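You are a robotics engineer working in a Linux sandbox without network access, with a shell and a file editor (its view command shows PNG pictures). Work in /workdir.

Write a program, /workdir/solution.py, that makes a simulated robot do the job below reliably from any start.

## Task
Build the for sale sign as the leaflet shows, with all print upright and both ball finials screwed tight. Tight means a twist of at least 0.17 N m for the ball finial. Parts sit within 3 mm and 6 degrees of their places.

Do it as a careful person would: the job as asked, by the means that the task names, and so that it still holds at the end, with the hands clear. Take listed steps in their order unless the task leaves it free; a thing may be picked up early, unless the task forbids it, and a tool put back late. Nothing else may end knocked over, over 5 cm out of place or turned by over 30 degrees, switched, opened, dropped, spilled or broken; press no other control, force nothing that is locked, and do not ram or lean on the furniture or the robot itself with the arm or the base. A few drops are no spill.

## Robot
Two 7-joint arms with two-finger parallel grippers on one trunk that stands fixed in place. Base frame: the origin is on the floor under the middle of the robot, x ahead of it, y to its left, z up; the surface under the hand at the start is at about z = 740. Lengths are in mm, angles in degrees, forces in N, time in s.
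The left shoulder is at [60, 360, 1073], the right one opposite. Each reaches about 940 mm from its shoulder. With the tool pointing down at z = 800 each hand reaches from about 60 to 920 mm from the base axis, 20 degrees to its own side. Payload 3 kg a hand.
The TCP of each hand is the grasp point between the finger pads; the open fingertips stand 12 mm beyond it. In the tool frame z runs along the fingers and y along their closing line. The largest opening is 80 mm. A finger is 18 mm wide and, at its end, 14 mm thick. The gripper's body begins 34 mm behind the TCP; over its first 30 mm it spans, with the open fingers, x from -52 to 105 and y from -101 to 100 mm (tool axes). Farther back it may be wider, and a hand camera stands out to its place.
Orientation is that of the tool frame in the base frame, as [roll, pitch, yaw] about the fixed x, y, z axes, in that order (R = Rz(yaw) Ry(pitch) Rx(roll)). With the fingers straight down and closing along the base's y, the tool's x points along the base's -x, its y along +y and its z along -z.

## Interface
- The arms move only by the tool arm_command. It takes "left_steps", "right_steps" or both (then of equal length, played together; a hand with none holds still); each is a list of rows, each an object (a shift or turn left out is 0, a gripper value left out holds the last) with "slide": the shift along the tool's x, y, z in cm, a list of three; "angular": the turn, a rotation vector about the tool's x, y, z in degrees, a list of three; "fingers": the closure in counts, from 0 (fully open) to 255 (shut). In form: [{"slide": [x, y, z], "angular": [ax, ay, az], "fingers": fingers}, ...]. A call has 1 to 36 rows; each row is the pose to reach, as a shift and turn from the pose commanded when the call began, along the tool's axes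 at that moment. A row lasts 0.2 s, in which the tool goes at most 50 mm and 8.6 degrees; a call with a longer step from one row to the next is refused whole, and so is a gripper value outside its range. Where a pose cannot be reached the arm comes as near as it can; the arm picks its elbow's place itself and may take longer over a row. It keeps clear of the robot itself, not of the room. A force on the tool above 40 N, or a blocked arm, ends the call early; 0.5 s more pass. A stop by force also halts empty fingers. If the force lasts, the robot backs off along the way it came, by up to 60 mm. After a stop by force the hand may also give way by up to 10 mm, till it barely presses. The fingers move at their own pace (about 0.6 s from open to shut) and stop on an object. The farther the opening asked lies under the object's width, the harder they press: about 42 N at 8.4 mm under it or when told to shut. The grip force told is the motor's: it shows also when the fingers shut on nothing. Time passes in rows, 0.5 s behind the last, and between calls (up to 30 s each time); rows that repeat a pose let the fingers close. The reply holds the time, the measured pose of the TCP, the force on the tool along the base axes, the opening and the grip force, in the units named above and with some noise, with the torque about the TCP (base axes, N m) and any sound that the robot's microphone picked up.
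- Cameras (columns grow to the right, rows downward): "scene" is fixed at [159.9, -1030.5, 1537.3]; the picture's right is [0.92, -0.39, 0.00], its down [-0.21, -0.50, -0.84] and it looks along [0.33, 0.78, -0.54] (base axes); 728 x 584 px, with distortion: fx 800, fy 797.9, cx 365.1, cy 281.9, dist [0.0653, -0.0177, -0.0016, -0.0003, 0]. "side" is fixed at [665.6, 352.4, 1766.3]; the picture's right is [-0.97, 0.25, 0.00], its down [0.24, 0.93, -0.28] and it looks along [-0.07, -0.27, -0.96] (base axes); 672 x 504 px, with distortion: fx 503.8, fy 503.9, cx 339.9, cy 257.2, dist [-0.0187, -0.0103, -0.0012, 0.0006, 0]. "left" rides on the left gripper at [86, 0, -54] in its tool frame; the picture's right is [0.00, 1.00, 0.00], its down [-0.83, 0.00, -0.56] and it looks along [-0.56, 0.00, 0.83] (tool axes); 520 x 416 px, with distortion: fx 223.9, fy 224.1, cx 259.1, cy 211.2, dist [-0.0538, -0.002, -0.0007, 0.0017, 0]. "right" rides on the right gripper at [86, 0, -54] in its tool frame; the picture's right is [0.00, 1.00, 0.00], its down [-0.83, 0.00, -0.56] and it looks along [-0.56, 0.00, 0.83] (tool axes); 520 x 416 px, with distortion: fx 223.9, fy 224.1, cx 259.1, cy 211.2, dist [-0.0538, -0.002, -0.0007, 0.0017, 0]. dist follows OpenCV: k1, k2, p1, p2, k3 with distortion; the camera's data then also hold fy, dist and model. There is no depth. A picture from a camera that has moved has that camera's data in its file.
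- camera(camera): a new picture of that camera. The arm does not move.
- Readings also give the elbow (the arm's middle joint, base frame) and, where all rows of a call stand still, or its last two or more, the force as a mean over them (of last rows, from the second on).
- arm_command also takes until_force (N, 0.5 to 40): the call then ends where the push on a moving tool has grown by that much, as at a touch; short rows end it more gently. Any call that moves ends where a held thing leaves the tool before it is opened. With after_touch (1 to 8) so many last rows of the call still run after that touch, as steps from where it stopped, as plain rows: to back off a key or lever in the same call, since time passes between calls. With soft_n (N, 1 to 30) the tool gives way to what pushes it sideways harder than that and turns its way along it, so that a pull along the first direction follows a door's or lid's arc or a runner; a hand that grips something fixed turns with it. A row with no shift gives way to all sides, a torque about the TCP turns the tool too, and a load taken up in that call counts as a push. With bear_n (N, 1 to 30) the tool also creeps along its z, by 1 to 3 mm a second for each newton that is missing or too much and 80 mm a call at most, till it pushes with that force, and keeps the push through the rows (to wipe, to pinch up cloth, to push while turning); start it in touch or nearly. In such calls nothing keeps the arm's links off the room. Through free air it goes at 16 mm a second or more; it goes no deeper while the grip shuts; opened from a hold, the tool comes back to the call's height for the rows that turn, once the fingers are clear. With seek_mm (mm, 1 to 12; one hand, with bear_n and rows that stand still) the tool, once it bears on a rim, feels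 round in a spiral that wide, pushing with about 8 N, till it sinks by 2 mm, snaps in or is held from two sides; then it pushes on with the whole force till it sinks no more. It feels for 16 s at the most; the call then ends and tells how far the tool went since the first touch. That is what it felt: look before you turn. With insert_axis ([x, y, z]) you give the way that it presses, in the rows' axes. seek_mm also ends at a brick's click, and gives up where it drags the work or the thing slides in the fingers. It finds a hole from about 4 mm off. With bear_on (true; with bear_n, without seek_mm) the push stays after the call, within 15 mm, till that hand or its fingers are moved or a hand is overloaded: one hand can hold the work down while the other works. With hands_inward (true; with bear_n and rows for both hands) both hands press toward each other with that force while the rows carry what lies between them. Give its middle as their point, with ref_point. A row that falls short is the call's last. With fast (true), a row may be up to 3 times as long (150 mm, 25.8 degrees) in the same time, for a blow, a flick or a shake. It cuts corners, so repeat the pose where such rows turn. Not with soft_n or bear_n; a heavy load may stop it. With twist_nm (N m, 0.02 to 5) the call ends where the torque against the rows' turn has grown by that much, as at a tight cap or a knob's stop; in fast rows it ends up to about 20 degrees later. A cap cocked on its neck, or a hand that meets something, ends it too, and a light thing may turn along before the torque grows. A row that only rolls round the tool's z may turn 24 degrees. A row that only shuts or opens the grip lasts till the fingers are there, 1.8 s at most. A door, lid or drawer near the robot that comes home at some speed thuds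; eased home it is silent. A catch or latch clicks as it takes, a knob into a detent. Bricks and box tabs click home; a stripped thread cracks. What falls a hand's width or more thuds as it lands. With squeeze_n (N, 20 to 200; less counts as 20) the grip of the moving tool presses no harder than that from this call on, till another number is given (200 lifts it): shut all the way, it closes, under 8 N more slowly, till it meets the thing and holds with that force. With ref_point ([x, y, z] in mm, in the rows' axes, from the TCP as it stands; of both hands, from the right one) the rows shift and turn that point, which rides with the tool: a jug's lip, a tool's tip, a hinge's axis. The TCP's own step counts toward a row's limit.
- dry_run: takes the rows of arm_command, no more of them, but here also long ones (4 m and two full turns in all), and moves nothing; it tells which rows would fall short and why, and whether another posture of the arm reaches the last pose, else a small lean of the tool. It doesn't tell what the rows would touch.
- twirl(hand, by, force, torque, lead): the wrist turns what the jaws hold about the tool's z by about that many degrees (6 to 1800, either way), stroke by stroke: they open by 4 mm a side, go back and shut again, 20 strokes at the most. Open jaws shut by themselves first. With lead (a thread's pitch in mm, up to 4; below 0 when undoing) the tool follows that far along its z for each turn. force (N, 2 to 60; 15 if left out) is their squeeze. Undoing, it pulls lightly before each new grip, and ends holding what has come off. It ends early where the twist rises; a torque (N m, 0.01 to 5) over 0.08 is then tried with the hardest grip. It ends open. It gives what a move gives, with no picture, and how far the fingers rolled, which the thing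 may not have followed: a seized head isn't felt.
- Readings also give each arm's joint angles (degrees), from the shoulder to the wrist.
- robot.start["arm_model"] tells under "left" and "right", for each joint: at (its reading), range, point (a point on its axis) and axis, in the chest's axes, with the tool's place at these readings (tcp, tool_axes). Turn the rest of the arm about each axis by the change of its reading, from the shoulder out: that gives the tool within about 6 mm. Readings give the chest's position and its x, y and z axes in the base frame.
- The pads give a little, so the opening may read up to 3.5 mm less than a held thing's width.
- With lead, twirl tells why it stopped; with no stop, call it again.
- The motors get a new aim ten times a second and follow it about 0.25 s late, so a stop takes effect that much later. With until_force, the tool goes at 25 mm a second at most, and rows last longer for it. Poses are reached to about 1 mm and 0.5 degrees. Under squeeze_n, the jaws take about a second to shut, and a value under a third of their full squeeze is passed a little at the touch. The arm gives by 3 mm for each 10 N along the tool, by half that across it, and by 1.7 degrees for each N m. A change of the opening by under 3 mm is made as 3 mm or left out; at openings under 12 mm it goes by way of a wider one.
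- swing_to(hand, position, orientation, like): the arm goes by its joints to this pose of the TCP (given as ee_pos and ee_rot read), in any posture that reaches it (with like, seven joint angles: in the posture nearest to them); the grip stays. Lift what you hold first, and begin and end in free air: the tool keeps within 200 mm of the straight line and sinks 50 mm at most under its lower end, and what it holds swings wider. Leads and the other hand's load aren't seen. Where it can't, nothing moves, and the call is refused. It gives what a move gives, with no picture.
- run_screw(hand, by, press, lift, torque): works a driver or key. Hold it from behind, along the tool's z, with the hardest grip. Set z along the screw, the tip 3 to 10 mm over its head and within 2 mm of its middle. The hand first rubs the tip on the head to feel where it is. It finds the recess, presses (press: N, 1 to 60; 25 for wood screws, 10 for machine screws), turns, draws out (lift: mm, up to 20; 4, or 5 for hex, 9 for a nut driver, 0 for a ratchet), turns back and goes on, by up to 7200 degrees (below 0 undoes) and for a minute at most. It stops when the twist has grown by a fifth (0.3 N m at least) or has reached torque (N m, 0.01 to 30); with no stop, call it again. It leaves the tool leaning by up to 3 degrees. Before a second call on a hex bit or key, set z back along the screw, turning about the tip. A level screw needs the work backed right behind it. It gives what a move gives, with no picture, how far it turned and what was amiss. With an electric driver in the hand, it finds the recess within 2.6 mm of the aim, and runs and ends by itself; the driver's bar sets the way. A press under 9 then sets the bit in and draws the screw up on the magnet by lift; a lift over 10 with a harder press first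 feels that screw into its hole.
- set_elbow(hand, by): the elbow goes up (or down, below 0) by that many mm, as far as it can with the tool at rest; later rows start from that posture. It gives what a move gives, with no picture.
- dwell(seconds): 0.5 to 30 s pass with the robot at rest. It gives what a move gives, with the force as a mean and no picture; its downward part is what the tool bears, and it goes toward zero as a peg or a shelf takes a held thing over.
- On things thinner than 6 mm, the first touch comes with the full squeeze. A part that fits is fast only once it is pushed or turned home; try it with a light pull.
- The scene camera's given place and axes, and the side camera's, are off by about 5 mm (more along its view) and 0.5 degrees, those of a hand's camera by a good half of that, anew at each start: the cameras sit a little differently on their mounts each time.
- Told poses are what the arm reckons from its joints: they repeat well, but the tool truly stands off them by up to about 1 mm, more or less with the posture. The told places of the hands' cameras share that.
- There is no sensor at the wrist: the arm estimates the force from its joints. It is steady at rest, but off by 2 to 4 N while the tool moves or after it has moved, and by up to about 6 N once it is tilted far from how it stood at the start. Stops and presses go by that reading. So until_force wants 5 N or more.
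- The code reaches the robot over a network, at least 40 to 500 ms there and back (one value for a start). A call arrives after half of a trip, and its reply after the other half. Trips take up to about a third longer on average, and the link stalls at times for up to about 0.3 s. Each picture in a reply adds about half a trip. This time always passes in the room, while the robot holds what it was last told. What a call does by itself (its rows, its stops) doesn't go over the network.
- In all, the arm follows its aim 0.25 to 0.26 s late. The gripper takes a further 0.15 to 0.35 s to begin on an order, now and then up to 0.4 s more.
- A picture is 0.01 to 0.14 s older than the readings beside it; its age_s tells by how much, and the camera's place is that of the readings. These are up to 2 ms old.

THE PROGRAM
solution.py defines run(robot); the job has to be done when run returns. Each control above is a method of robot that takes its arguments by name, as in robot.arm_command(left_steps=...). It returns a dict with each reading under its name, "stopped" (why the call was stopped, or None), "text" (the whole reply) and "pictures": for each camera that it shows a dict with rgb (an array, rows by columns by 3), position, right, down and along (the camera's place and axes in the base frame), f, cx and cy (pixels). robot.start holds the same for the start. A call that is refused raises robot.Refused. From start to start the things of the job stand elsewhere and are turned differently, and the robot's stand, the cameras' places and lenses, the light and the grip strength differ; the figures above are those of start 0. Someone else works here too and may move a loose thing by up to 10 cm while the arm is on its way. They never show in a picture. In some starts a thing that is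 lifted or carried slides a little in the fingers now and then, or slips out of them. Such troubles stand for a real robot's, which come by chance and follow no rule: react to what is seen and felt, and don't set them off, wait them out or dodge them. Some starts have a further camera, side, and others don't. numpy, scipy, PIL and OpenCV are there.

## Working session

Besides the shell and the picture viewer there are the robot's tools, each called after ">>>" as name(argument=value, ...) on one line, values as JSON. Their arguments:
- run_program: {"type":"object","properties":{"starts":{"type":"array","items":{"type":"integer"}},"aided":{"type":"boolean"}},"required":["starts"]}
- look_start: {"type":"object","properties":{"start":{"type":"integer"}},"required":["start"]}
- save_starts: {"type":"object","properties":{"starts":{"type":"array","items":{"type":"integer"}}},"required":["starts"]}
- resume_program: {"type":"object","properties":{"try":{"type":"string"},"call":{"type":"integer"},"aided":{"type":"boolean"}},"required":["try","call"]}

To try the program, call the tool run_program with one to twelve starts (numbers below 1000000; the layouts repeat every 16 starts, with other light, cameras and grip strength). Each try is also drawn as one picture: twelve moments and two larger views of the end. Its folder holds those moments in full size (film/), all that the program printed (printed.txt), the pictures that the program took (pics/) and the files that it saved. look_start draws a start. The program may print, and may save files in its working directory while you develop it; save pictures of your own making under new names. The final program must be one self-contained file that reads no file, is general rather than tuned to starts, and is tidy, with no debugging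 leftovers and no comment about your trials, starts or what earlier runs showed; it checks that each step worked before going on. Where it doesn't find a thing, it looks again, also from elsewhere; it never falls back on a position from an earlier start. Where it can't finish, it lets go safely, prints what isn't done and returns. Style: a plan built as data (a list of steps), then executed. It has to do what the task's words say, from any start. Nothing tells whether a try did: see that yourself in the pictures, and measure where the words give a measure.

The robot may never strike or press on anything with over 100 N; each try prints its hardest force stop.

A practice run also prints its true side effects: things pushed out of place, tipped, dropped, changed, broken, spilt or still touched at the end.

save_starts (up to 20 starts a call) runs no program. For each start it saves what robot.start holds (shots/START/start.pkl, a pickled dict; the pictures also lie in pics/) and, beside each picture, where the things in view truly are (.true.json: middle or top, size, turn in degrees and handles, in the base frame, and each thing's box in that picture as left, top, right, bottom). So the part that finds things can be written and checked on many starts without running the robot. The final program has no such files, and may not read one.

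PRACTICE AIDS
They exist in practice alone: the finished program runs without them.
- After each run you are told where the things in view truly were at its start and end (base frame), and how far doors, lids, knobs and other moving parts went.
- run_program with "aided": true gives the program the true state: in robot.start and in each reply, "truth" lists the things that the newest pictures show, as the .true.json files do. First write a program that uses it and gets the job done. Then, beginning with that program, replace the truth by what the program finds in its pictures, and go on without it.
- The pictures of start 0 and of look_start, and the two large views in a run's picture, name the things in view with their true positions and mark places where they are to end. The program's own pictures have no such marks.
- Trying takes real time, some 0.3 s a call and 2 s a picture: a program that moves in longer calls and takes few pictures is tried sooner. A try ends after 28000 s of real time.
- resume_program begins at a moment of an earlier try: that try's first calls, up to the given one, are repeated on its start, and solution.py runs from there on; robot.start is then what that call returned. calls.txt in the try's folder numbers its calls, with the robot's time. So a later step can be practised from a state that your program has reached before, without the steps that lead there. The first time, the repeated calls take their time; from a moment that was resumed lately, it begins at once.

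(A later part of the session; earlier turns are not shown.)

```bash
cd /workdir && ls && ls src dev runs && wc -l src/*.py
```

```text
dev
pics
runs
shots
solution.py
src
start0
tmp
dev:
geo.py
ld.py
lib0.py
lib1.py
lib2.py
m1.py
m2.py
m3.py
m4.py
m5.py
m6.py
meas.py
p1.py
p2.py
p3.py
reach.py
sheet.py
test11.py
tk.py
topview.py
truth.py
v1.py
x0.npy
x1.npy

runs:
002_start1
003_start0
004_start0
005_start0
006_start2
006_start5
007_start10
007_start13
007_start14
007_start2
007_start4
007_start5
007_start7
007_start8
008_start0
009_start0
010_start0
011_start0
011_start7

src:
a_head.py
b_kin.py
c_parts.py
d_planner.py
   95 src/a_head.py
   74 src/b_kin.py
  189 src/c_parts.py
  430 src/d_planner.py
  788 total
```

```bash
cd /workdir && cat src/a_head.py src/b_kin.py src/c_parts.py
```

```text
"""Builds the for sale sign of the leaflet with two arms and their hand cameras.

Lengths are in mm and angles in degrees. A pose is a 4 x 4 matrix.
"""
import copy
import functools
import itertools
from collections import namedtuple

import cv2
import numpy as np
from scipy import ndimage
from scipy.spatial.transform import Rotation

UP = np.array([0.0, 0.0, 1.0])
TABLE = 740.0


class Trouble(Exception):
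    """A step did not work out."""


# ---------------------------------------------------------------- poses

def turn(axis, angle):
    """Rotation matrices about x, y or z for an angle or an array of angles."""
    angle = np.radians(angle)
    k = "xyz".index(axis)
    i, j = (k + 1) % 3, (k + 2) % 3
    rot = np.zeros(np.shape(angle) + (3, 3))
    rot[..., k, k] = 1
    rot[..., i, i] = rot[..., j, j] = np.cos(angle)
    rot[..., j, i] = np.sin(angle)
    rot[..., i, j] = -np.sin(angle)
    return rot


def pose(at=(0, 0, 0), rot=np.eye(3)):
    at = np.asarray(at, float)
    out = np.zeros(np.broadcast_shapes(at.shape[:-1], rot.shape[:-2]) + (4, 4))
    out[..., :3, :3], out[..., :3, 3], out[..., 3, 3] = rot, at, 1
    return out


def flat(x, y, z, yaw=0.0):
    return pose((x, y, z), turn("z", yaw))


def moved(frame, shift):
    return pose(shift) @ frame


def carry(frame, points):
    return np.asarray(points, float) @ frame[:3, :3].T + frame[:3, 3]


def rotvec(rot):
    return Rotation.from_matrix(rot).as_rotvec(degrees=True)


def spun(vector):
    return Rotation.from_rotvec(vector, degrees=True).as_matrix()


def yaw_of(frame):
    return np.degrees(np.arctan2(frame[1, 0], frame[0, 0]))


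def wrapped(angle):
    return (angle + 180.0) % 360.0 - 180.0


def unit(vector):
    return vector / np.maximum(np.linalg.norm(vector, axis=-1, keepdims=True), 1e-9)


def between(a, b, part):
    """The pose that lies this part of the way from a to b."""
    rot = a[:3, :3] @ spun(part * rotvec(a[:3, :3].T @ b[:3, :3]))
    return pose(a[:3, 3] + part * (b[:3, 3] - a[:3, 3]), rot)


def apart(a, b):
    """Distance and angle between two poses."""
    return np.linalg.norm(a[:3, 3] - b[:3, 3]), np.linalg.norm(rotvec(a[:3, :3].T @ b[:3, :3]))


def pointing(yaw, lean=0.0):
    """Tool pointing down, camera looking along yaw, the fingers leaning that way by lean."""
    return turn("z", yaw) @ turn("y", 180.0 - np.asarray(lean, float))


inv = np.linalg.inv


# ---------------------------------------------------------------- kinematics

UPPER_ARM = np.array([82.5, 0.0, 316.0])
FOREARM = np.array([-82.5, 0.0, 384.0])
WRIST = np.array([-88.0, 0.0, 207.1])
STRAIGHT_ELBOW = 26.76


class Chain:
    """Forward and closed-form inverse kinematics of one arm, in its joint readings."""

    def __init__(self, start, side):
        model = start["arm_model"][side]
        self.shoulder = np.array(start["chest position"]) + model["point"][0]
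        way = np.sign(model["axis"][0][2])
        self.sign = np.array([way, 1, way, 1, way, 1, way])
        self.low, self.high = np.array(model["range"], float).T

    def frames(self, joints):
        """Poses of the elbow, the forearm's end, the wrist and the tool."""
        q = np.moveaxis(np.asarray(joints) * self.sign, -1, 0)
        upper = turn("z", q[0]) @ turn("y", q[1]) @ turn("z", q[2])
        lower = upper @ turn("y", q[3])
        fore = lower @ turn("z", q[4])
        wrist = fore @ turn("y", q[5])
        elbow_at = self.shoulder + upper @ UPPER_ARM
        wrist_at = elbow_at + lower @ FOREARM
        tool = pose(wrist_at + wrist @ WRIST, wrist @ turn("z", q[6]))
        return pose(elbow_at, lower), pose(wrist_at, fore), pose(wrist_at, wrist), tool

    def slack(self, tools):
        """How many mm of stretch the arm has to spare at these tool poses."""
        way = tools[..., :3, 3] - WRIST[2] * tools[..., :3, 2] - self.shoulder
        along = (way * tools[..., :3, 2]).sum(-1)
        across = np.sqrt(np.maximum((way * way).sum(-1) - along ** 2, 0)) + WRIST[0]
        return np.linalg.norm(UPPER_ARM) + np.linalg.norm(FOREARM) - np.hypot(along, across)

    def solve(self, tools, near=None):
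        """The easiest posture for each tool pose and its strain (inf where there is none)."""
        rolls = np.arange(self.low[6] + 4, self.high[6] - 3, 3.0)
        back = turn("z", -rolls * self.sign[6])
        offset = np.einsum("nij,kj->nki", tools[:, :3, :3], back @ WRIST)
        way = tools[:, None, :3, 3] - offset - self.shoulder
        a, b = np.linalg.norm(UPPER_ARM), np.linalg.norm(FOREARM)
        bend = ((way * way).sum(-1) - a * a - b * b) / (2 * a * b)
        n, k = np.nonzero(abs(bend) < 1)
        q4 = STRAIGHT_ELBOW + np.degrees(np.arccos(bend[n, k]))
        wrist = tools[n, :3, :3] @ back[k]
        seen = np.einsum("nji,nj->ni", wrist, way[n, k])
        span = turn("y", -q4) @ UPPER_ARM + FOREARM
        ok = abs(seen[:, 1]) < abs(span[:, 0])
        n, k, q4, wrist, seen, span = (np.concatenate([v[ok]] * 2) for v in (n, k, q4, wrist, seen, span))
        q5 = np.degrees(np.arcsin(-seen[:, 1] / span[:, 0]))
        q5[len(n) // 2:] = wrapped(180 - q5[len(n) // 2:])
        q6 = np.arctan2(span[:, 0] * np.cos(np.radians(q5)), span[:, 2]) - np.arctan2(seen[:, 0], seen[:, 2])
        q6 = wrapped(np.degrees(q6) - 70) + 70
        upper = wrist @ turn("y", -q6) @ turn("z", -q5) @ turn("y", -q4)
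        lean = np.where(upper[:, 0, 2] < 0, -1.0, 1.0)
        q1 = np.degrees(np.arctan2(lean * upper[:, 1, 2], lean * upper[:, 0, 2]))
        q2 = lean * np.degrees(np.arccos(np.clip(upper[:, 2, 2], -1, 1)))
        q3 = np.degrees(np.arctan2(lean * upper[:, 2, 1], -lean * upper[:, 2, 0]))
        q = np.stack([q1, q2, q3, q4, q5, q6, rolls[k] * self.sign[6]], -1) * self.sign
        room = np.minimum(q - self.low, self.high - q)
        swivel = np.degrees(np.arcsin(np.clip(upper[:, 2, 1], -1, 1)))
        strain = (swivel / 35) ** 2 + (q3 / 90) ** 2 + (q5 / 110) ** 2 + (np.maximum(0, 28 - room) ** 2).sum(1) / 150
        strain += (np.maximum(0, 50 - q4) / 12) ** 2
        strain[room.min(1) < 4] = np.inf
        rank = strain if near is None else strain * 0.2 + (((q - near[n]) / 15) ** 2).sum(1)
        order = np.argsort(-rank)
        joints, strains = np.zeros((len(tools), 7)), np.full(len(tools), np.inf)
        joints[n[order]], strains[n[order]] = q[order], strain[order]
        return joints, strains


# ---------------------------------------------------------------- boxes
# A box is a pose whose three axes are scaled to its half sizes.

CORNERS = np.array(list(itertools.product((-1.0, 1.0), repeat=3)))


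def box(x, y, z):
    low, high = np.array([x, y, z], float).T
    return pose((low + high) / 2, np.diag((high - low) / 2))


def block(size, x=0.0, y=0.0):
    return pose((x, y, size[2] / 2), np.diag(size) / 2)


def bounds(boxes):
    half = abs(boxes[..., :3, :3]).sum(-1)
    return boxes[..., :3, 3] - half, boxes[..., :3, 3] + half


def clearance(groups, obstacles, enough=10.0):
    """The least gap between each group of boxes and the obstacles, counted up to enough."""
    movers = groups.reshape(-1, 4, 4)
    (low, high), (floor, ceiling) = bounds(movers), bounds(obstacles)
    near = np.ones((len(movers), len(obstacles)), bool)
    for k in range(3):
        near &= (low[:, None, k] < ceiling[:, k] + enough) & (high[:, None, k] > floor[:, k] - enough)
    i, j = np.nonzero(near)
    a, b = movers[i, :3], obstacles[j, :3]
    edges_a, edges_b = a[..., :3].swapaxes(1, 2), b[..., :3].swapaxes(1, 2)
    crossed = np.cross(edges_a[:, :, None], edges_b[:, None]).reshape(-1, 9, 3)
    axes = unit(np.concatenate([edges_a, edges_b, crossed], 1))
    spans = abs(axes @ np.concatenate([a[..., :3], b[..., :3], b[..., 3:] - a[..., 3:]], 2))
    least = np.full(len(groups), enough)
    np.minimum.at(least, i // groups.shape[1], (spans[..., 6] - spans[..., :6].sum(-1)).max(1))
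    return least


TABLE_TOP = box((200, 1400), (-1500, 1500), (TABLE - 300, TABLE))

# The gripper's body, its camera and the last link in the tool frame, with a margin.
HAND = np.array([
    box((-23, 23), (-104, 104), (-56, -32)),
    box((-33, 33), (-107, 107), (-126, -56)),
    box((-54, -20), (-20, 20), (-87, -42)),
    pose((93.5, 0, -65), turn("y", -34)) @ box((-15, 15), (-15, 15), (-15, 15)),
    pose((56, 0, -83), turn("y", -20)) @ box((-32, 32), (-7, 7), (-7, 7)),
    box((-26, 26), (-94, 94), (-155, -126)),
    box((-47, 47), (-26, 26), (-185, -107)),
    box((-36, 36), (-47, 47), (-185, -107)),
])
FINGER = np.array([box((-9, 9), (0, 14), (-5, 12)), box((-10, 10), (0, 21), (-13, -5)), box((-11, 11), (0, 27), (-34, -13))])

# The wrist and the forearm of the right arm as balls: x, y, z and radius.
WRIST_BALLS = np.array([(0, -20, 0, 52), (0, 20, 0, 52), (-44, 0, -5, 56), (-88, 0, 15, 50), (-88, 0, -45, 52)], float)
FOREARM_BALLS = np.array([(0, 55, 0, 54), (0, 85, 0, 50), (0, 78, -45, 46), (0, 72, -90, 42), (0, 68, -135, 42),
                          (0, 45, -180, 52), (0, 15, -220, 62), (0, 0, -270, 62), (0, 0, -330, 62)], float)


def hand_boxes(opening):
    """The hand with its fingers at one opening or at each of an array of openings."""
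    shift = np.multiply.outer(opening, (0, 0.5, 0))
    finger = pose(shift)[..., None, :, :] @ FINGER
    body = np.broadcast_to(HAND, np.shape(opening) + HAND.shape)
    return np.concatenate([finger, flat(0, 0, 0, 180) @ finger, body], -3)


def link_balls(chain, joints):
    """The forearm and the wrist in each of an array of postures: the balls' middles and their radii."""
    _, fore, wrist, _ = chain.frames(joints)
    middles = [(balls[:, :3] * (1, chain.sign[0], 1)) @ link[:, :3, :3].swapaxes(1, 2) + link[:, None, :3, 3]
               for link, balls in ((fore, FOREARM_BALLS), (wrist, WRIST_BALLS))]
    return np.concatenate(middles, 1), np.r_[FOREARM_BALLS[:, 3], WRIST_BALLS[:, 3]]


def link_clearance(chain, joints, obstacles, enough=30.0):
    middles, radii = link_balls(chain, joints)
    tall = obstacles[bounds(obstacles)[1][:, 2] > (middles[..., 2] - radii).min(initial=np.inf) - enough]
    half = np.linalg.norm(tall[:, :3, :3], axis=1)
    local = np.einsum("nbki,kij->nbkj", middles[:, :, None] - tall[:, :3, 3], tall[:, :3, :3] / half[:, None])
    gaps = np.linalg.norm(np.maximum(abs(local) - half, 0), axis=-1) - radii[:, None]
    return gaps.min((1, 2), initial=enough)


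# ---------------------------------------------------------------- the things

def ring(diameter, z, x=0.0, y=0.0, corners=16):
    angle = (np.arange(corners) + 0.5) * 2 * np.pi / corners
    return np.c_[x + diameter / 2 * np.cos(angle), y + diameter / 2 * np.sin(angle), np.full(corners, z)]


def frame(length, width, z, x=0.0, y=0.0):
    return np.array([(x + i * length / 2, y + j * width / 2, z) for i, j in ((-1, -1), (1, -1), (1, 1), (-1, 1))])


def ball(diameter, z):
    return np.vstack([ring(diameter * np.cos(a), z + diameter / 2 * np.sin(a)) for a in np.radians(np.arange(-80, 81, 20))])


class Kind:
    """A kind of thing, upright with its origin in the middle of its foot.

    turns: in how many turns about its z it is the same. pinch: the axes that the fingers may close along.
    solids: its convex pieces as corner points. marks: the rims of its holes. neck: how far up it is gripped.
    stands: whether it can be left standing on the bare table.
    """

    def __init__(self, size, colour, turns=2, pinch="y", solids=None, marks=(), extra=(), neck=None, stands=True):
        self.size, self.colour, self.marks = np.array(size, float), colour, marks
        self.round = turns > 4
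        self.turns = pose(rot=turn("z", np.arange(turns) * 360 / turns))
        self.boxes = np.array([block(size), *extra])
        self.solids = solids or [carry(self.boxes[0], CORNERS)]
        self.pinch, self.neck, self.stands = pinch, neck or size[2], stands

    def resting(self, rot, x=0.0, y=0.0, z=TABLE):
        """The pose in which it lies on a surface at height z, turned by rot, with its middle over x, y."""
        low, high = bounds(pose(rot=rot) @ self.boxes[0])
        return pose((x - (low[0] + high[0]) / 2, y - (low[1] + high[1]) / 2, z - low[2]), rot)


RODS = (-88, 88)
TILE_SLOTS = {"green tile": -128, "teal tile": -78, "orange tile": -28}
KINDS = {
    "base": Kind((320, 130, 24), "black", turns=1,
                 marks=[frame(42.6, 6.6, 24, x, -40) for x in TILE_SLOTS.values()]
                 + [frame(25.2, 25.2, 24, x, 40) for x in RODS]
                 + [frame(100.4, 24.9, 24, 58, -40), ring(11.6, 24, 138, -40, 8)],
                 extra=[block((8, 8, 174), x, 40) for x in RODS]),
    "rack": Kind((185, 220, 20), "wood"),
    "stand": Kind((170, 50, 28), "wood"),
    "post": Kind((24, 24, 133), "white", pinch="xy"),
    "strip": Kind((160, 4, 32), "yellow"),
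    "panel": Kind((160, 4, 92), "navy", stands=False),
    "rail": Kind((212, 26, 14), "white", marks=[frame(101, 5, 14)] + [ring(9.2, 14, x, 0, 8) for x in RODS]),
    "finial": Kind((24, 24, 39), "gold", turns=24, pinch="yz", neck=22,
                   solids=[np.vstack([ring(24, 0), ring(24, 17)]), ball(23, 27.5)]),
    "plate": Kind((100, 4, 38), "red"),
    "green tile": Kind((42, 6, 46), "green", pinch="xy"),
    "teal tile": Kind((42, 6, 46), "teal", pinch="xy"),
    "orange tile": Kind((42, 6, 46), "orange", pinch="xy"),
    "holder": Kind((99, 24, 34), "grey", marks=[frame(93, 18, 34)]),
    "pack": Kind((89, 15, 51), "white"),
    "pen": Kind((11, 11, 120), "navy", turns=24, stands=False, solids=[np.vstack([ring(11, 0), ring(11, 120)])]),
}


class Thing:
    """One thing on the table. Its pose is None while it is not known where it is."""

    def __init__(self, name, at=None, depth=0.0):
        self.name, self.kind, self.pose = name, KINDS[name], at
        self.depth = depth      # how deep it stands in a slot or hole
        self.fitted = False

    def boxes(self):
        return self.pose @ self.kind.boxes

    def middle(self):
        return self.boxes()[0, :3, 3]


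# ---------------------------------------------------------------- the plan

# Fit: a part goes down into its seat (base frame of the sign), the last `depth` mm of the way guided.
# Where the hand cannot follow it all the way, it may slide the last `slide` mm by itself.
Fit = namedtuple("Fit", "part seat depth slide", defaults=[0])
Screw = namedtuple("Screw", "part seat")

PLAN = [
    Fit("post", (88, 40, 16), 158),
    Fit("post", (-88, 40, 16), 158),
    Fit("strip", (0, 40, 24), 125, slide=60),
    Fit("panel", (0, 40, 56), 93, slide=24),
    Fit("rail", (0, 40, 149), 25),
    Fit("finial", (88, 40, 170.5), 3.5),
    Screw("finial", (88, 40, 163)),
    Fit("finial", (-88, 40, 170.5), 3.5),
    Screw("finial", (-88, 40, 163)),
    Fit("plate", (0, 40, 155), 8),
    Fit("orange tile", (TILE_SLOTS["orange tile"], -40, 12), 12, slide=8),
    Fit("teal tile", (TILE_SLOTS["teal tile"], -40, 12), 12, slide=8),
    Fit("green tile", (TILE_SLOTS["green tile"], -40, 12), 12, slide=8),
    Fit("holder", (58, -40, 14), 10),
    Fit("pack", (58, -40, 17), 31),
    Fit("pen", (138, -40, 4), 20),
]
```

```bash
cd /workdir && cat src/d_planner.py
```

```text
# ---------------------------------------------------------------- choosing grips and ways

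TRANSIT = 1100.0        # height of the TCP while an arm swings
FINGER_ROOM = 5.0       # the least by which the fingers open wider than the part
RELAY_COST = 25.0
AWKWARD = 20.0          # a pick that costs more is made early, while there is room for it
LOOSE = ("rail", "holder", "pack", "finial")
NO_BOXES = np.zeros((0, 4, 4))

Grips = namedtuple("Grips", "tools width cost bearing")
Site = namedtuple("Site", "poses costs depth slide")
Reach = namedtuple("Reach", "cost part tool hover perch joints")
Leg = namedtuple("Leg", "cost side width pick place final")


def some(grips, index):
    return Grips(*(values[index] for values in grips))


def grip_spots(low, high):
    """Places for the TCP along one side of a face."""
    middle = (low + high) / 2
    if high - low < 10:
        return middle + np.array([-3.5, 0, 3.5])
    inset = np.array([d for d in (-5, -2, 1, 5, 10) if d < (high - low) / 2])
    offset = np.array([d for d in (-60, -40, -20, -10, 0, 10, 20, 40, 60) if abs(d) < (high - low) / 2 - 12 or d == 0])
    return np.concatenate([low + inset, high - inset, middle + offset])


@functools.lru_cache(None)
def grips_of(kind):
    """All ways to pinch a kind of thing, as tool poses in its frame."""
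    pad = np.array(list(itertools.product(np.linspace(-8, 8, 9), [0], np.linspace(-6, 11, 10))))
    found = []
    for name in kind.pinch:
        k = "xyz".index(name)
        low, high = bounds(kind.boxes[0])
        width, closing = kind.size[k], np.eye(3)[k]
        low[k] = high[k] = (low[k] + high[k]) / 2
        if kind.round:
            low[:2], high[:2] = -3 * (1 - closing[:2]), 3 * (1 - closing[:2])
        if k < 2:
            high[2] = kind.neck
        spots = np.array(list(itertools.product(*([low[i]] if i == k else grip_spots(low[i], high[i]) for i in range(3)))))
        most = np.prod(np.minimum(np.delete(high - low, k) / 19, 1))
        for angle, flip in itertools.product(np.arange(0, 360, 7.5), (1, -1)):
            way = spun(closing * angle) @ np.roll(closing, 1)
            tools = pose(spots, np.c_[np.cross(flip * closing, way), flip * closing, way])
            touch = pad @ tools[0, :3, :3].T + spots[:, None]
            hold = np.minimum(((touch > low - 1e-6) & (touch < high + 1e-6)).all(2).mean(1) / most, 1)
            lever = np.linalg.norm(spots[:, :2], axis=1)
            cost = 8 * (1 - hold) ** 2 + lever / 25 + 4 * (k == 2)
            for i in np.nonzero(hold > 0.33)[0]:
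                found.append((tools[i], width, cost[i], 1000 * k + angle * flip + 400 * (flip > 0)))
    grips = Grips(*map(np.array, zip(*found)))
    return some(grips, clearance(grips.tools[:, None] @ HAND, kind.boxes) > 1)


def shortlist(grips, cost, each=3):
    """Indices of the cheapest few grips for each bearing of the hand."""
    order = np.lexsort((cost, grips.bearing))
    order = order[np.isfinite(cost[order])]
    bearing = grips.bearing[order]
    return order[np.arange(len(order)) - np.searchsorted(bearing, bearing) < each]


def legs(side, grips, picks, places, final, rest=0.0):
    return [Leg(cost + pick.cost + place.cost + rest, side, width, pick, place, final)
            for cost, width, pick, place in zip(grips.cost, grips.width, picks, places) if pick and place]


def cheapest(ways):
    return min(filter(None, ways), key=lambda way: way.cost, default=None)


def site_at(kind, at, depth=0.0, slide=0.0):
    return Site(at @ kind.turns, np.zeros(len(kind.turns)), depth, slide)


def site_of(part):
    """Where a part is to be picked. A board in the rack has play and may be leaned a little."""
    site = site_at(part.kind, part.pose, part.depth)
    if part.name not in ("strip", "panel", "plate") or not part.depth:
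        return site
    leans = np.array([0, -2.5, 2.5, -5, 5])
    poses = (site.poses[:, None] @ pose(rot=turn("x", leans))).reshape(-1, 4, 4)
    return site._replace(poses=poses, costs=np.tile(abs(leans) ** 2 / 2 + abs(leans), len(site.poses)))


def askew(part):
    """Wide grips on a lying round part, with a site at which it counts as turned a little."""
    grips, about = grips_of(part.kind), pose(part.middle())
    lying = part.kind.round and part.pose[2, 2] < 0.5
    grips = some(grips, (grips.width == part.kind.size[1]) & lying)
    poses = about @ pose(rot=turn("z", np.array([-35, -20, 0, 20, 35]))) @ inv(about) @ part.pose
    return grips._replace(width=np.full(len(grips.width), 45.0)), Site(poses, np.array([4, 1, 0, 1, 4]), 0.0, 0.0)


class Planner:
    """Chooses arm, grip and way for each part, among the things as they are known."""

    def __init__(self, chains, things, clutter):
        self.chains, self.things, self.clutter = chains, things, clutter
        self.done = 0       # how many steps of the plan are done
        self.base = next(thing for thing in things if thing.name == "base")

    def obstacles(self, *but):
        known = [thing.boxes() for thing in self.things if thing.pose is not None and thing not in but]
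        return np.concatenate([TABLE_TOP[None], self.clutter, *known])

    def sky(self):
        """A height above all the work."""
        return 12 + max(bounds(thing.boxes())[1][:, 2].max() for thing in self.things if thing.fitted or thing is self.base)

    def seat(self, step):
        return site_at(KINDS[step.part], self.base.pose @ pose(step.seat), step.depth, step.slide)

    def hand_room(self, part, grips, site):
        """For each grip and each pose of the site: the cost for the hand, and the lowest tool pose it may take."""
        tools = site.poses @ grips.tools[:, None]
        cost = np.full(tools.shape[:2], np.inf)
        g, s = np.nonzero((abs(tools[..., 2, 1]) < 0.1) & (tools[..., 2, 2] < -0.45))
        obstacles = self.obstacles(part)
        for lift in np.linspace(0, site.slide, 9 if site.slide else 1):
            raised = moved(tools[g, s], (0, 0, lift))
            gap = clearance(raised[:, None] @ hand_boxes(grips.width[g] + FINGER_ROOM), obstacles, 5.0)
            free = gap > 0.4
            tilt = np.degrees(np.arccos(-raised[free, 2, 2].clip(-1, 1)))
            slid = 12 * (lift / site.slide) ** 2 if site.slide else 0
            cost[g[free], s[free]] = site.costs[s[free]] + (tilt / 35) ** 2 + (5 - gap[free]) ** 2 / 6 + slid
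            tools[g[free], s[free]] = raised[free]
            g, s = g[~free], s[~free]
        return cost, tools

    def stretch(self, side, tools):
        slack = self.chains[side].slack(tools)
        return np.where(slack > 3, np.maximum(0, 30 - slack) ** 2 / 100, np.inf)

    def perches(self, side, hovers):
        """Poses high above the hover poses, drawn in as far as the arm's reach needs."""
        chain = self.chains[side]
        perches = hovers.copy()
        perches[:, 2, 3] = np.maximum(TRANSIT, hovers[:, 2, 3] + 50)
        inward = unit((chain.shoulder - perches[:, :3, 3]) * (1, 1, 0))
        perches[:, :3, 3] += inward * np.clip(25 - chain.slack(perches), 0, 70)[:, None]
        return perches

    def arm_room(self, side, tools, hovers, obstacles):
        """The strain of an arm that comes down from its perch over the hover to the tool pose, with perch and posture."""
        chain = self.chains[side]
        joints, strain = chain.solve(tools)
        gap = link_clearance(chain, joints, obstacles)
        strain += np.where(gap > 6, (30 - gap) ** 2 / 50, np.inf)
        perches = self.perches(side, hovers)
        for higher in (hovers, perches):
            ok = np.isfinite(strain)
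            upper, more = chain.solve(higher[ok], joints[ok])
            more[abs(upper - joints[ok]).max(1, initial=0) > 50] = np.inf
            joints[ok], strain[ok] = upper, np.maximum(strain[ok], more)
        return strain, perches, joints

    def reaches(self, side, part, grips, site, cost, tools):
        """The best way for one arm to the site with each grip (None where it has none)."""
        cost = cost + self.stretch(side, tools)
        g, s = np.nonzero(np.isfinite(cost))
        low = tools[g, s]
        held = low @ inv(grips.tools[g])
        foot = np.minimum(bounds(held @ part.kind.boxes[0])[0][:, 2], bounds(low[:, None] @ hand_boxes(0))[0][..., 2].min(1))
        hovers = pose(np.outer(np.maximum(self.sky() - foot, 20), UP)) @ low
        strain, perches, joints = self.arm_room(side, low, hovers, self.obstacles(part))
        total = cost[g, s] + strain
        best = [None] * len(cost)
        for i in np.argsort(-total):
            if np.isfinite(total[i]):
                best[g[i]] = Reach(total[i], site.poses[s[i]], low[i], hovers[i], perches[i], joints[i])
        return best

    def options(self, side, part, grips, sites, rooms):
        """The promising grips with which one arm reaches all of the sites, and its ways to each."""
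        guess = grips.cost + sum((cost + self.stretch(side, tools)).min(1) for cost, tools in rooms)
        index = shortlist(grips, guess)
        ways = [self.reaches(side, part, some(grips, index), site, cost[index], tools[index])
                for site, (cost, tools) in zip(sites, rooms)]
        good = [i for i, row in enumerate(zip(*ways)) if all(row)]
        return some(grips, index[good]), [[way[i] for i in good] for way in ways]

    def picks(self, part):
        """For each arm, the grips with which it can take a part from where it is, and its ways there."""
        grips, site = grips_of(part.kind), site_of(part)
        room = self.hand_room(part, grips, site)
        return {side: self.options(side, part, grips, [site], [room]) for side in self.chains}

    def ease(self, part):
        """The cost of the easiest way to take a part."""
        return min((way.cost for _, (ways,) in self.picks(part).values() for way in ways), default=np.inf)

    def fetch(self, part):
        """A leg that pinches a lying round part askew and slides it nearer over the table; or None."""
        grips, site = askew(part)
        found = []
        for side, chain in self.chains.items():
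            chosen, (picks,) = self.options(side, part, grips, [site], [self.hand_room(part, grips, site)])
            inward = unit((chain.shoulder - part.middle()) * (1, 1, 0))
            for cost, pick in zip(chosen.cost, picks):
                for length in (50, 25):
                    end = moved(pick.tool, length * inward + UP)
                    load = np.concatenate([end @ hand_boxes(50), moved(part.boxes(), length * inward + UP)])
                    if clearance(load[None], self.obstacles(part)[1:])[0] > 3:
                        place = pick._replace(tool=end, part=moved(part.pose, length * inward))
                        found.append(Leg(cost + pick.cost + 100 / length, side, 45.0, pick, place, False))
        return cheapest(found)

    def relays(self, part, keep_free):
        """Sites on the bare table where a part may be set down to be taken anew."""
        kind = part.kind
        obstacles = np.concatenate([self.obstacles(part)[1:], keep_free])
        spots = np.array(list(itertools.product(range(370, 761, 30), range(-510, 511, 30), [TABLE])))
        room = clearance(pose(spots)[:, None] @ block((2, 2, 100)), obstacles, kind.size.max() / 2 + 80)
        rests = [np.eye(3)] + ([] if part.pose[2, 2] > 0.9 else [turn("y", 90)])
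        for y in (0, np.clip(part.pose[1, 3], -300, 300)):
            spot = spots[(room - np.linalg.norm(spots[:, :2] - (540, y), axis=1) / 5).argmax()]
            room[np.linalg.norm(spots - spot, axis=1) < 100] = -np.inf
            for rest in rests:
                for yaw in np.arange(0, 360 if rest[2, 2] < 0.9 else 360 / len(kind.turns), 45):
                    at = kind.resting(turn("z", yaw) @ rest, *spot[:2])
                    if clearance((at @ kind.boxes)[None], obstacles, 25.0)[0] > 20:
                        yield site_at(kind, at)

    def ways(self, side, part, grips, site):
        return self.reaches(side, part, grips, site, *self.hand_room(part, grips, site))

    def detours(self, part, starts, later, goal, keep_free=NO_BOXES):
        """Legs to the table from which a second leg, among the things as they will be later, leads to the goal."""
        grips, twin = grips_of(part.kind), later.things[self.things.index(part)]
        arrival = later.hand_room(twin, grips, goal)
        ends = {side: later.options(side, twin, grips, [goal], [arrival]) for side in self.chains}
        for relay in self.relays(part, keep_free):
            onward = [leg.cost for side, (chosen, (places,)) in ends.items()
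                      for leg in legs(side, chosen, later.ways(side, twin, chosen, relay), places, True)]
            if onward:
                for side, (chosen, (picks,)) in starts.items():
                    yield from legs(side, chosen, picks, self.ways(side, part, chosen, relay), False, RELAY_COST + min(onward))

    def route(self, part, goal):
        """The first leg of a part's way to its goal, or None."""
        grips, sites = grips_of(part.kind), [site_of(part), goal]
        rooms = [self.hand_room(part, grips, site) for site in sites]
        found = []
        for side in self.chains:
            chosen, (picks, places) = self.options(side, part, grips, sites, rooms)
            found += legs(side, chosen, picks, places, True)
        if part.kind.stands and (not found or cheapest(found).cost > RELAY_COST + 10):
            found += self.detours(part, self.picks(part), self, goal)
        return cheapest(found)

    def onward(self, part, side, grip, width, goal):
        """The leg that is left for a part that an arm holds, or None."""
        held = Grips(grip[None], np.array([width]), np.zeros(1), np.zeros(1))
        here = [Reach(0.0, *[None] * 5)]
        direct = cheapest(legs(side, held, here, self.ways(side, part, held, goal), True))
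        return direct or cheapest(self.detours(part, {side: (held, [here])}, self, goal))

    def spare(self, name):
        return [thing for thing in self.things if thing.name == name and not thing.fitted]

    def choose(self, step):
        """The part for a step that is the easiest to bring, and its first leg."""
        routes = [(part, self.route(part, self.seat(step))) for part in self.spare(step.part)]
        return min(routes, key=lambda route: route[1].cost if route[1] else np.inf)

    def upright_reach(self, part, at, height):
        """Side and way for a hand that comes straight down on a part, with room to turn round its axis."""
        tools = at @ pose((0, 0, height), pointing(np.arange(0, 360, 15.0)))
        found = []
        for side, chain in self.chains.items():
            hovers = moved(tools, (0, 0, 45))
            strain, perches, joints = self.arm_room(side, tools, hovers, self.obstacles(part))
            cost = strain + self.stretch(side, tools) + ((joints[:, 6] - (chain.low[6] + chain.high[6]) / 2) / 60) ** 2
            i = cost.argmin()
            found.append((side, Reach(cost[i], at, tools[i], hovers[i], perches[i], joints[i])))
        return min(found, key=lambda way: way[1].cost)

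    def ahead(self, at, count, left=None):
        """The table as it will be with the base at this pose, once the first steps of the plan are done."""
        later = Planner(self.chains, [copy.copy(thing) for thing in self.things], self.clutter)
        later.base.pose = at
        for step in PLAN[self.done:count]:
            if isinstance(step, Fit):
                part = next(twin for thing, twin in zip(self.things, later.things)
                            if twin.name == step.part and not twin.fitted and thing is not left)
                part.pose, part.fitted = at @ pose(step.seat), True
        return later

    def sweep(self, goal):
        return np.array([between(self.base.pose, goal, part) for part in np.linspace(0, 1, 7)]) @ self.base.kind.boxes[0]

    def outlook(self, part, at):
        """The table as it will be when a part has its turn, with the base at this pose, and the part's seat."""
        count = max(count for count, step in enumerate(PLAN) if isinstance(step, Fit) and step.part == part.name)
        later = self.ahead(at, count, part)
        return later, later.seat(PLAN[count])

    def loose(self):
        return [thing for thing in self.things if thing.name in LOOSE and not thing.fitted and thing.pose is not None]

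    def hemmed_in(self, at):
        """The loose parts that will be hard to get at when their turn comes, with the base at this pose."""
        laters = [(part, self.outlook(part, at)[0]) for part in self.loose()]
        return [part for part, later in laters if later.ease(later.things[self.things.index(part)]) > AWKWARD]

    def hauls(self, goal):
        """Ways for both hands, each on a rod, to slide the base to a pose; or None."""
        path = np.array([between(self.base.pose, goal, part) for part in np.linspace(0, 1, 4)])
        yaws, leans = np.array(list(itertools.product(range(0, 360, 15), (0, -20, -40, 20)))).T
        obstacles, pairs = self.obstacles(self.base), []
        for rods in (RODS, RODS[::-1]):
            found = []
            for (side, chain), x in zip(self.chains.items(), rods):
                tools = path[:, None] @ pose((x, 40, 160), pointing(yaws, leans))
                hovers = moved(tools[0], (0, 0, 60))
                cost, perches, joints = self.arm_room(side, tools[0], hovers, obstacles)
                hands, postures = tools[:, :, None] @ hand_boxes(40), [joints]
                for tool, hand in zip(tools, hands):
                    now, strain = chain.solve(tool, postures[-1])
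                    blocked = (clearance(hand, obstacles) < 5) | (abs(now - postures[-1]).max(1) > 50)
                    cost = np.where(blocked, np.inf, np.maximum(cost, strain + self.stretch(side, tool)))
                    postures.append(now)
                found.append([(Reach(cost[i] + abs(leans[i]) / 40, goal, tools[0, i], hovers[i], perches[i], joints[i]),
                               hands[0, i], link_balls(chain, np.array(postures)[:, i]))
                              for i in np.argsort(cost)[:30] if cost[i] < 15])
            pairs += itertools.product(*found)
        for (left, hand, (a, radii)), (right, other, (b, _)) in sorted(pairs, key=lambda pair: pair[0][0].cost + pair[1][0].cost):
            links = np.linalg.norm(a[:, :, None] - b[:, None], axis=-1) - radii[:, None] - radii
            if links.min() > 50 and clearance(hand[None], other, 50.0)[0] > 40:
                return dict(zip(self.chains, (left, right)))
        return None


class Siting:
    """Finds the nearest place for the base at which the arms reach every seat."""

    def __init__(self, planner):
        self.planner = planner
        self.loose = planner.loose()
        fixed = [thing for thing in planner.things if thing not in self.loose]
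        self.fixed = Planner(planner.chains, fixed, planner.clutter).obstacles(planner.base)[1:]
        self.bare = planner.ahead(planner.base.pose, 0)
        for thing, twin in zip(planner.things, self.bare.things):
            twin.pose = twin.pose if thing in fixed else None
        self.tries = {count: self.worth_trying(count) for count, step in enumerate(PLAN) if isinstance(step, Fit)}
        self.tests = [functools.partial(self.seating, count) for count in range(len(PLAN))]
        for part in self.loose:
            if self.bare.ease(part) > AWKWARD:
                self.tests.append(functools.partial(self.taking, part, self.worth_taking(part)))

    def worth_trying(self, count):
        """Arms and grips for a step, each with the price of getting the part into that grip."""
        step, now = PLAN[count], self.planner
        later = now.ahead(now.base.pose, count)
        part = later.spare(step.part)[0]
        sign = Planner(now.chains, [thing for thing in later.things if thing.fitted or thing is later.base], NO_BOXES)

        def fitting(grips):
            return some(grips, shortlist(grips, grips.cost + sign.hand_room(part, grips, sign.seat(step))[0].min(1), 1))
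        relayed = [(side, fitting(grips_of(part.kind))) for side in now.chains] if part.kind.stands else []
        if not part.depth or step.part == "strip":
            return [(*way, 0.0) for way in relayed]
        direct = [(side, fitting(grips), 0.0) for side, (grips, _) in later.picks(part).items()]
        return direct + [(*way, 12.0) for way in relayed]

    def worth_taking(self, part):
        """Arms, grips and sites with which a loose part could be taken if the base and the posts were gone."""
        free = self.bare.ahead(moved(self.bare.base.pose, (0, 0, -500)), 2)
        found = []
        for grips, site, price in ((grips_of(part.kind), site_of(part), 0.0), (*askew(part), 5.0)):
            room = free.hand_room(part, grips, site)
            found += [(side, free.options(side, part, grips, [site], [room])[0], site, price) for side in free.chains]
        return found

    def taking(self, part, tries, at):
        """The cost of taking a hemmed-in part before or after the posts are up."""
        laters = [self.bare.ahead(at, count) for count in (0, 2)]
        return min([100.0] + [price + way.cost for later in laters for side, grips, site, price in tries
                              for way in later.ways(side, part, grips, site) if way])

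    def seating(self, count, at):
        """The cost of a step of the plan."""
        step, later = PLAN[count], self.bare.ahead(at, count)
        if isinstance(step, Screw):
            return 2 * later.upright_reach(None, at @ pose(step.seat), 21)[1].cost
        part, cost = later.spare(step.part)[0], np.inf
        for side, grips, price in self.tries[count]:
            if cost > 8 + price:
                ways = later.ways(side, part, grips, later.seat(step))
                cost = min([cost] + [price + own + way.cost for own, way in zip(grips.cost, ways) if way])
        return cost

    def burden(self, at, limit):
        """How awkward the job is with the base at a pose; inf from the limit on."""
        total = 0.0
        for index, test in enumerate(self.tests):
            total += max(0.0, test(at) - 8)
            if total >= limit:
                self.tests.insert(0, self.tests.pop(index))
                return np.inf
        return total

    def best(self):
        """The pose for the base and the ways for the hands to slide it there (None if it stays)."""
        start = self.planner.base.pose
        best, least = (start, None), min(self.burden(start, 200.0), 200.0)
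        moves = np.array(list(itertools.product(range(-240, 61, 30), range(-180, 181, 30), range(-90, 91, 15))), float)
        parts = np.linspace(0, 1, 7)[1:, None, None] * moves
        shifts = start[:3, 3] + parts * (1, 1, 0)
        paths = pose(shifts, turn("z", parts[..., 2]) @ start[:3, :3]).swapaxes(0, 1)
        sweeps = paths @ self.planner.base.kind.boxes[0]
        price = 35 + np.hypot(moves[:, 0], moves[:, 1]) / 15 + abs(moves[:, 2]) / 6
        for part in self.loose:
            price += 10 * (clearance(sweeps, part.boxes(), 20.0) < 15)
        price[clearance(sweeps, self.fixed, 15.0) < 12] = np.inf
        for index in np.argsort(price)[:500]:
            if price[index] >= least:
                break
            cost = price[index] + self.burden(paths[index, -1], least - price[index])
            hauls = self.planner.hauls(paths[index, -1]) if cost < least else None
            if hauls:
                best, least = (paths[index, -1], hauls), cost
        return best
```

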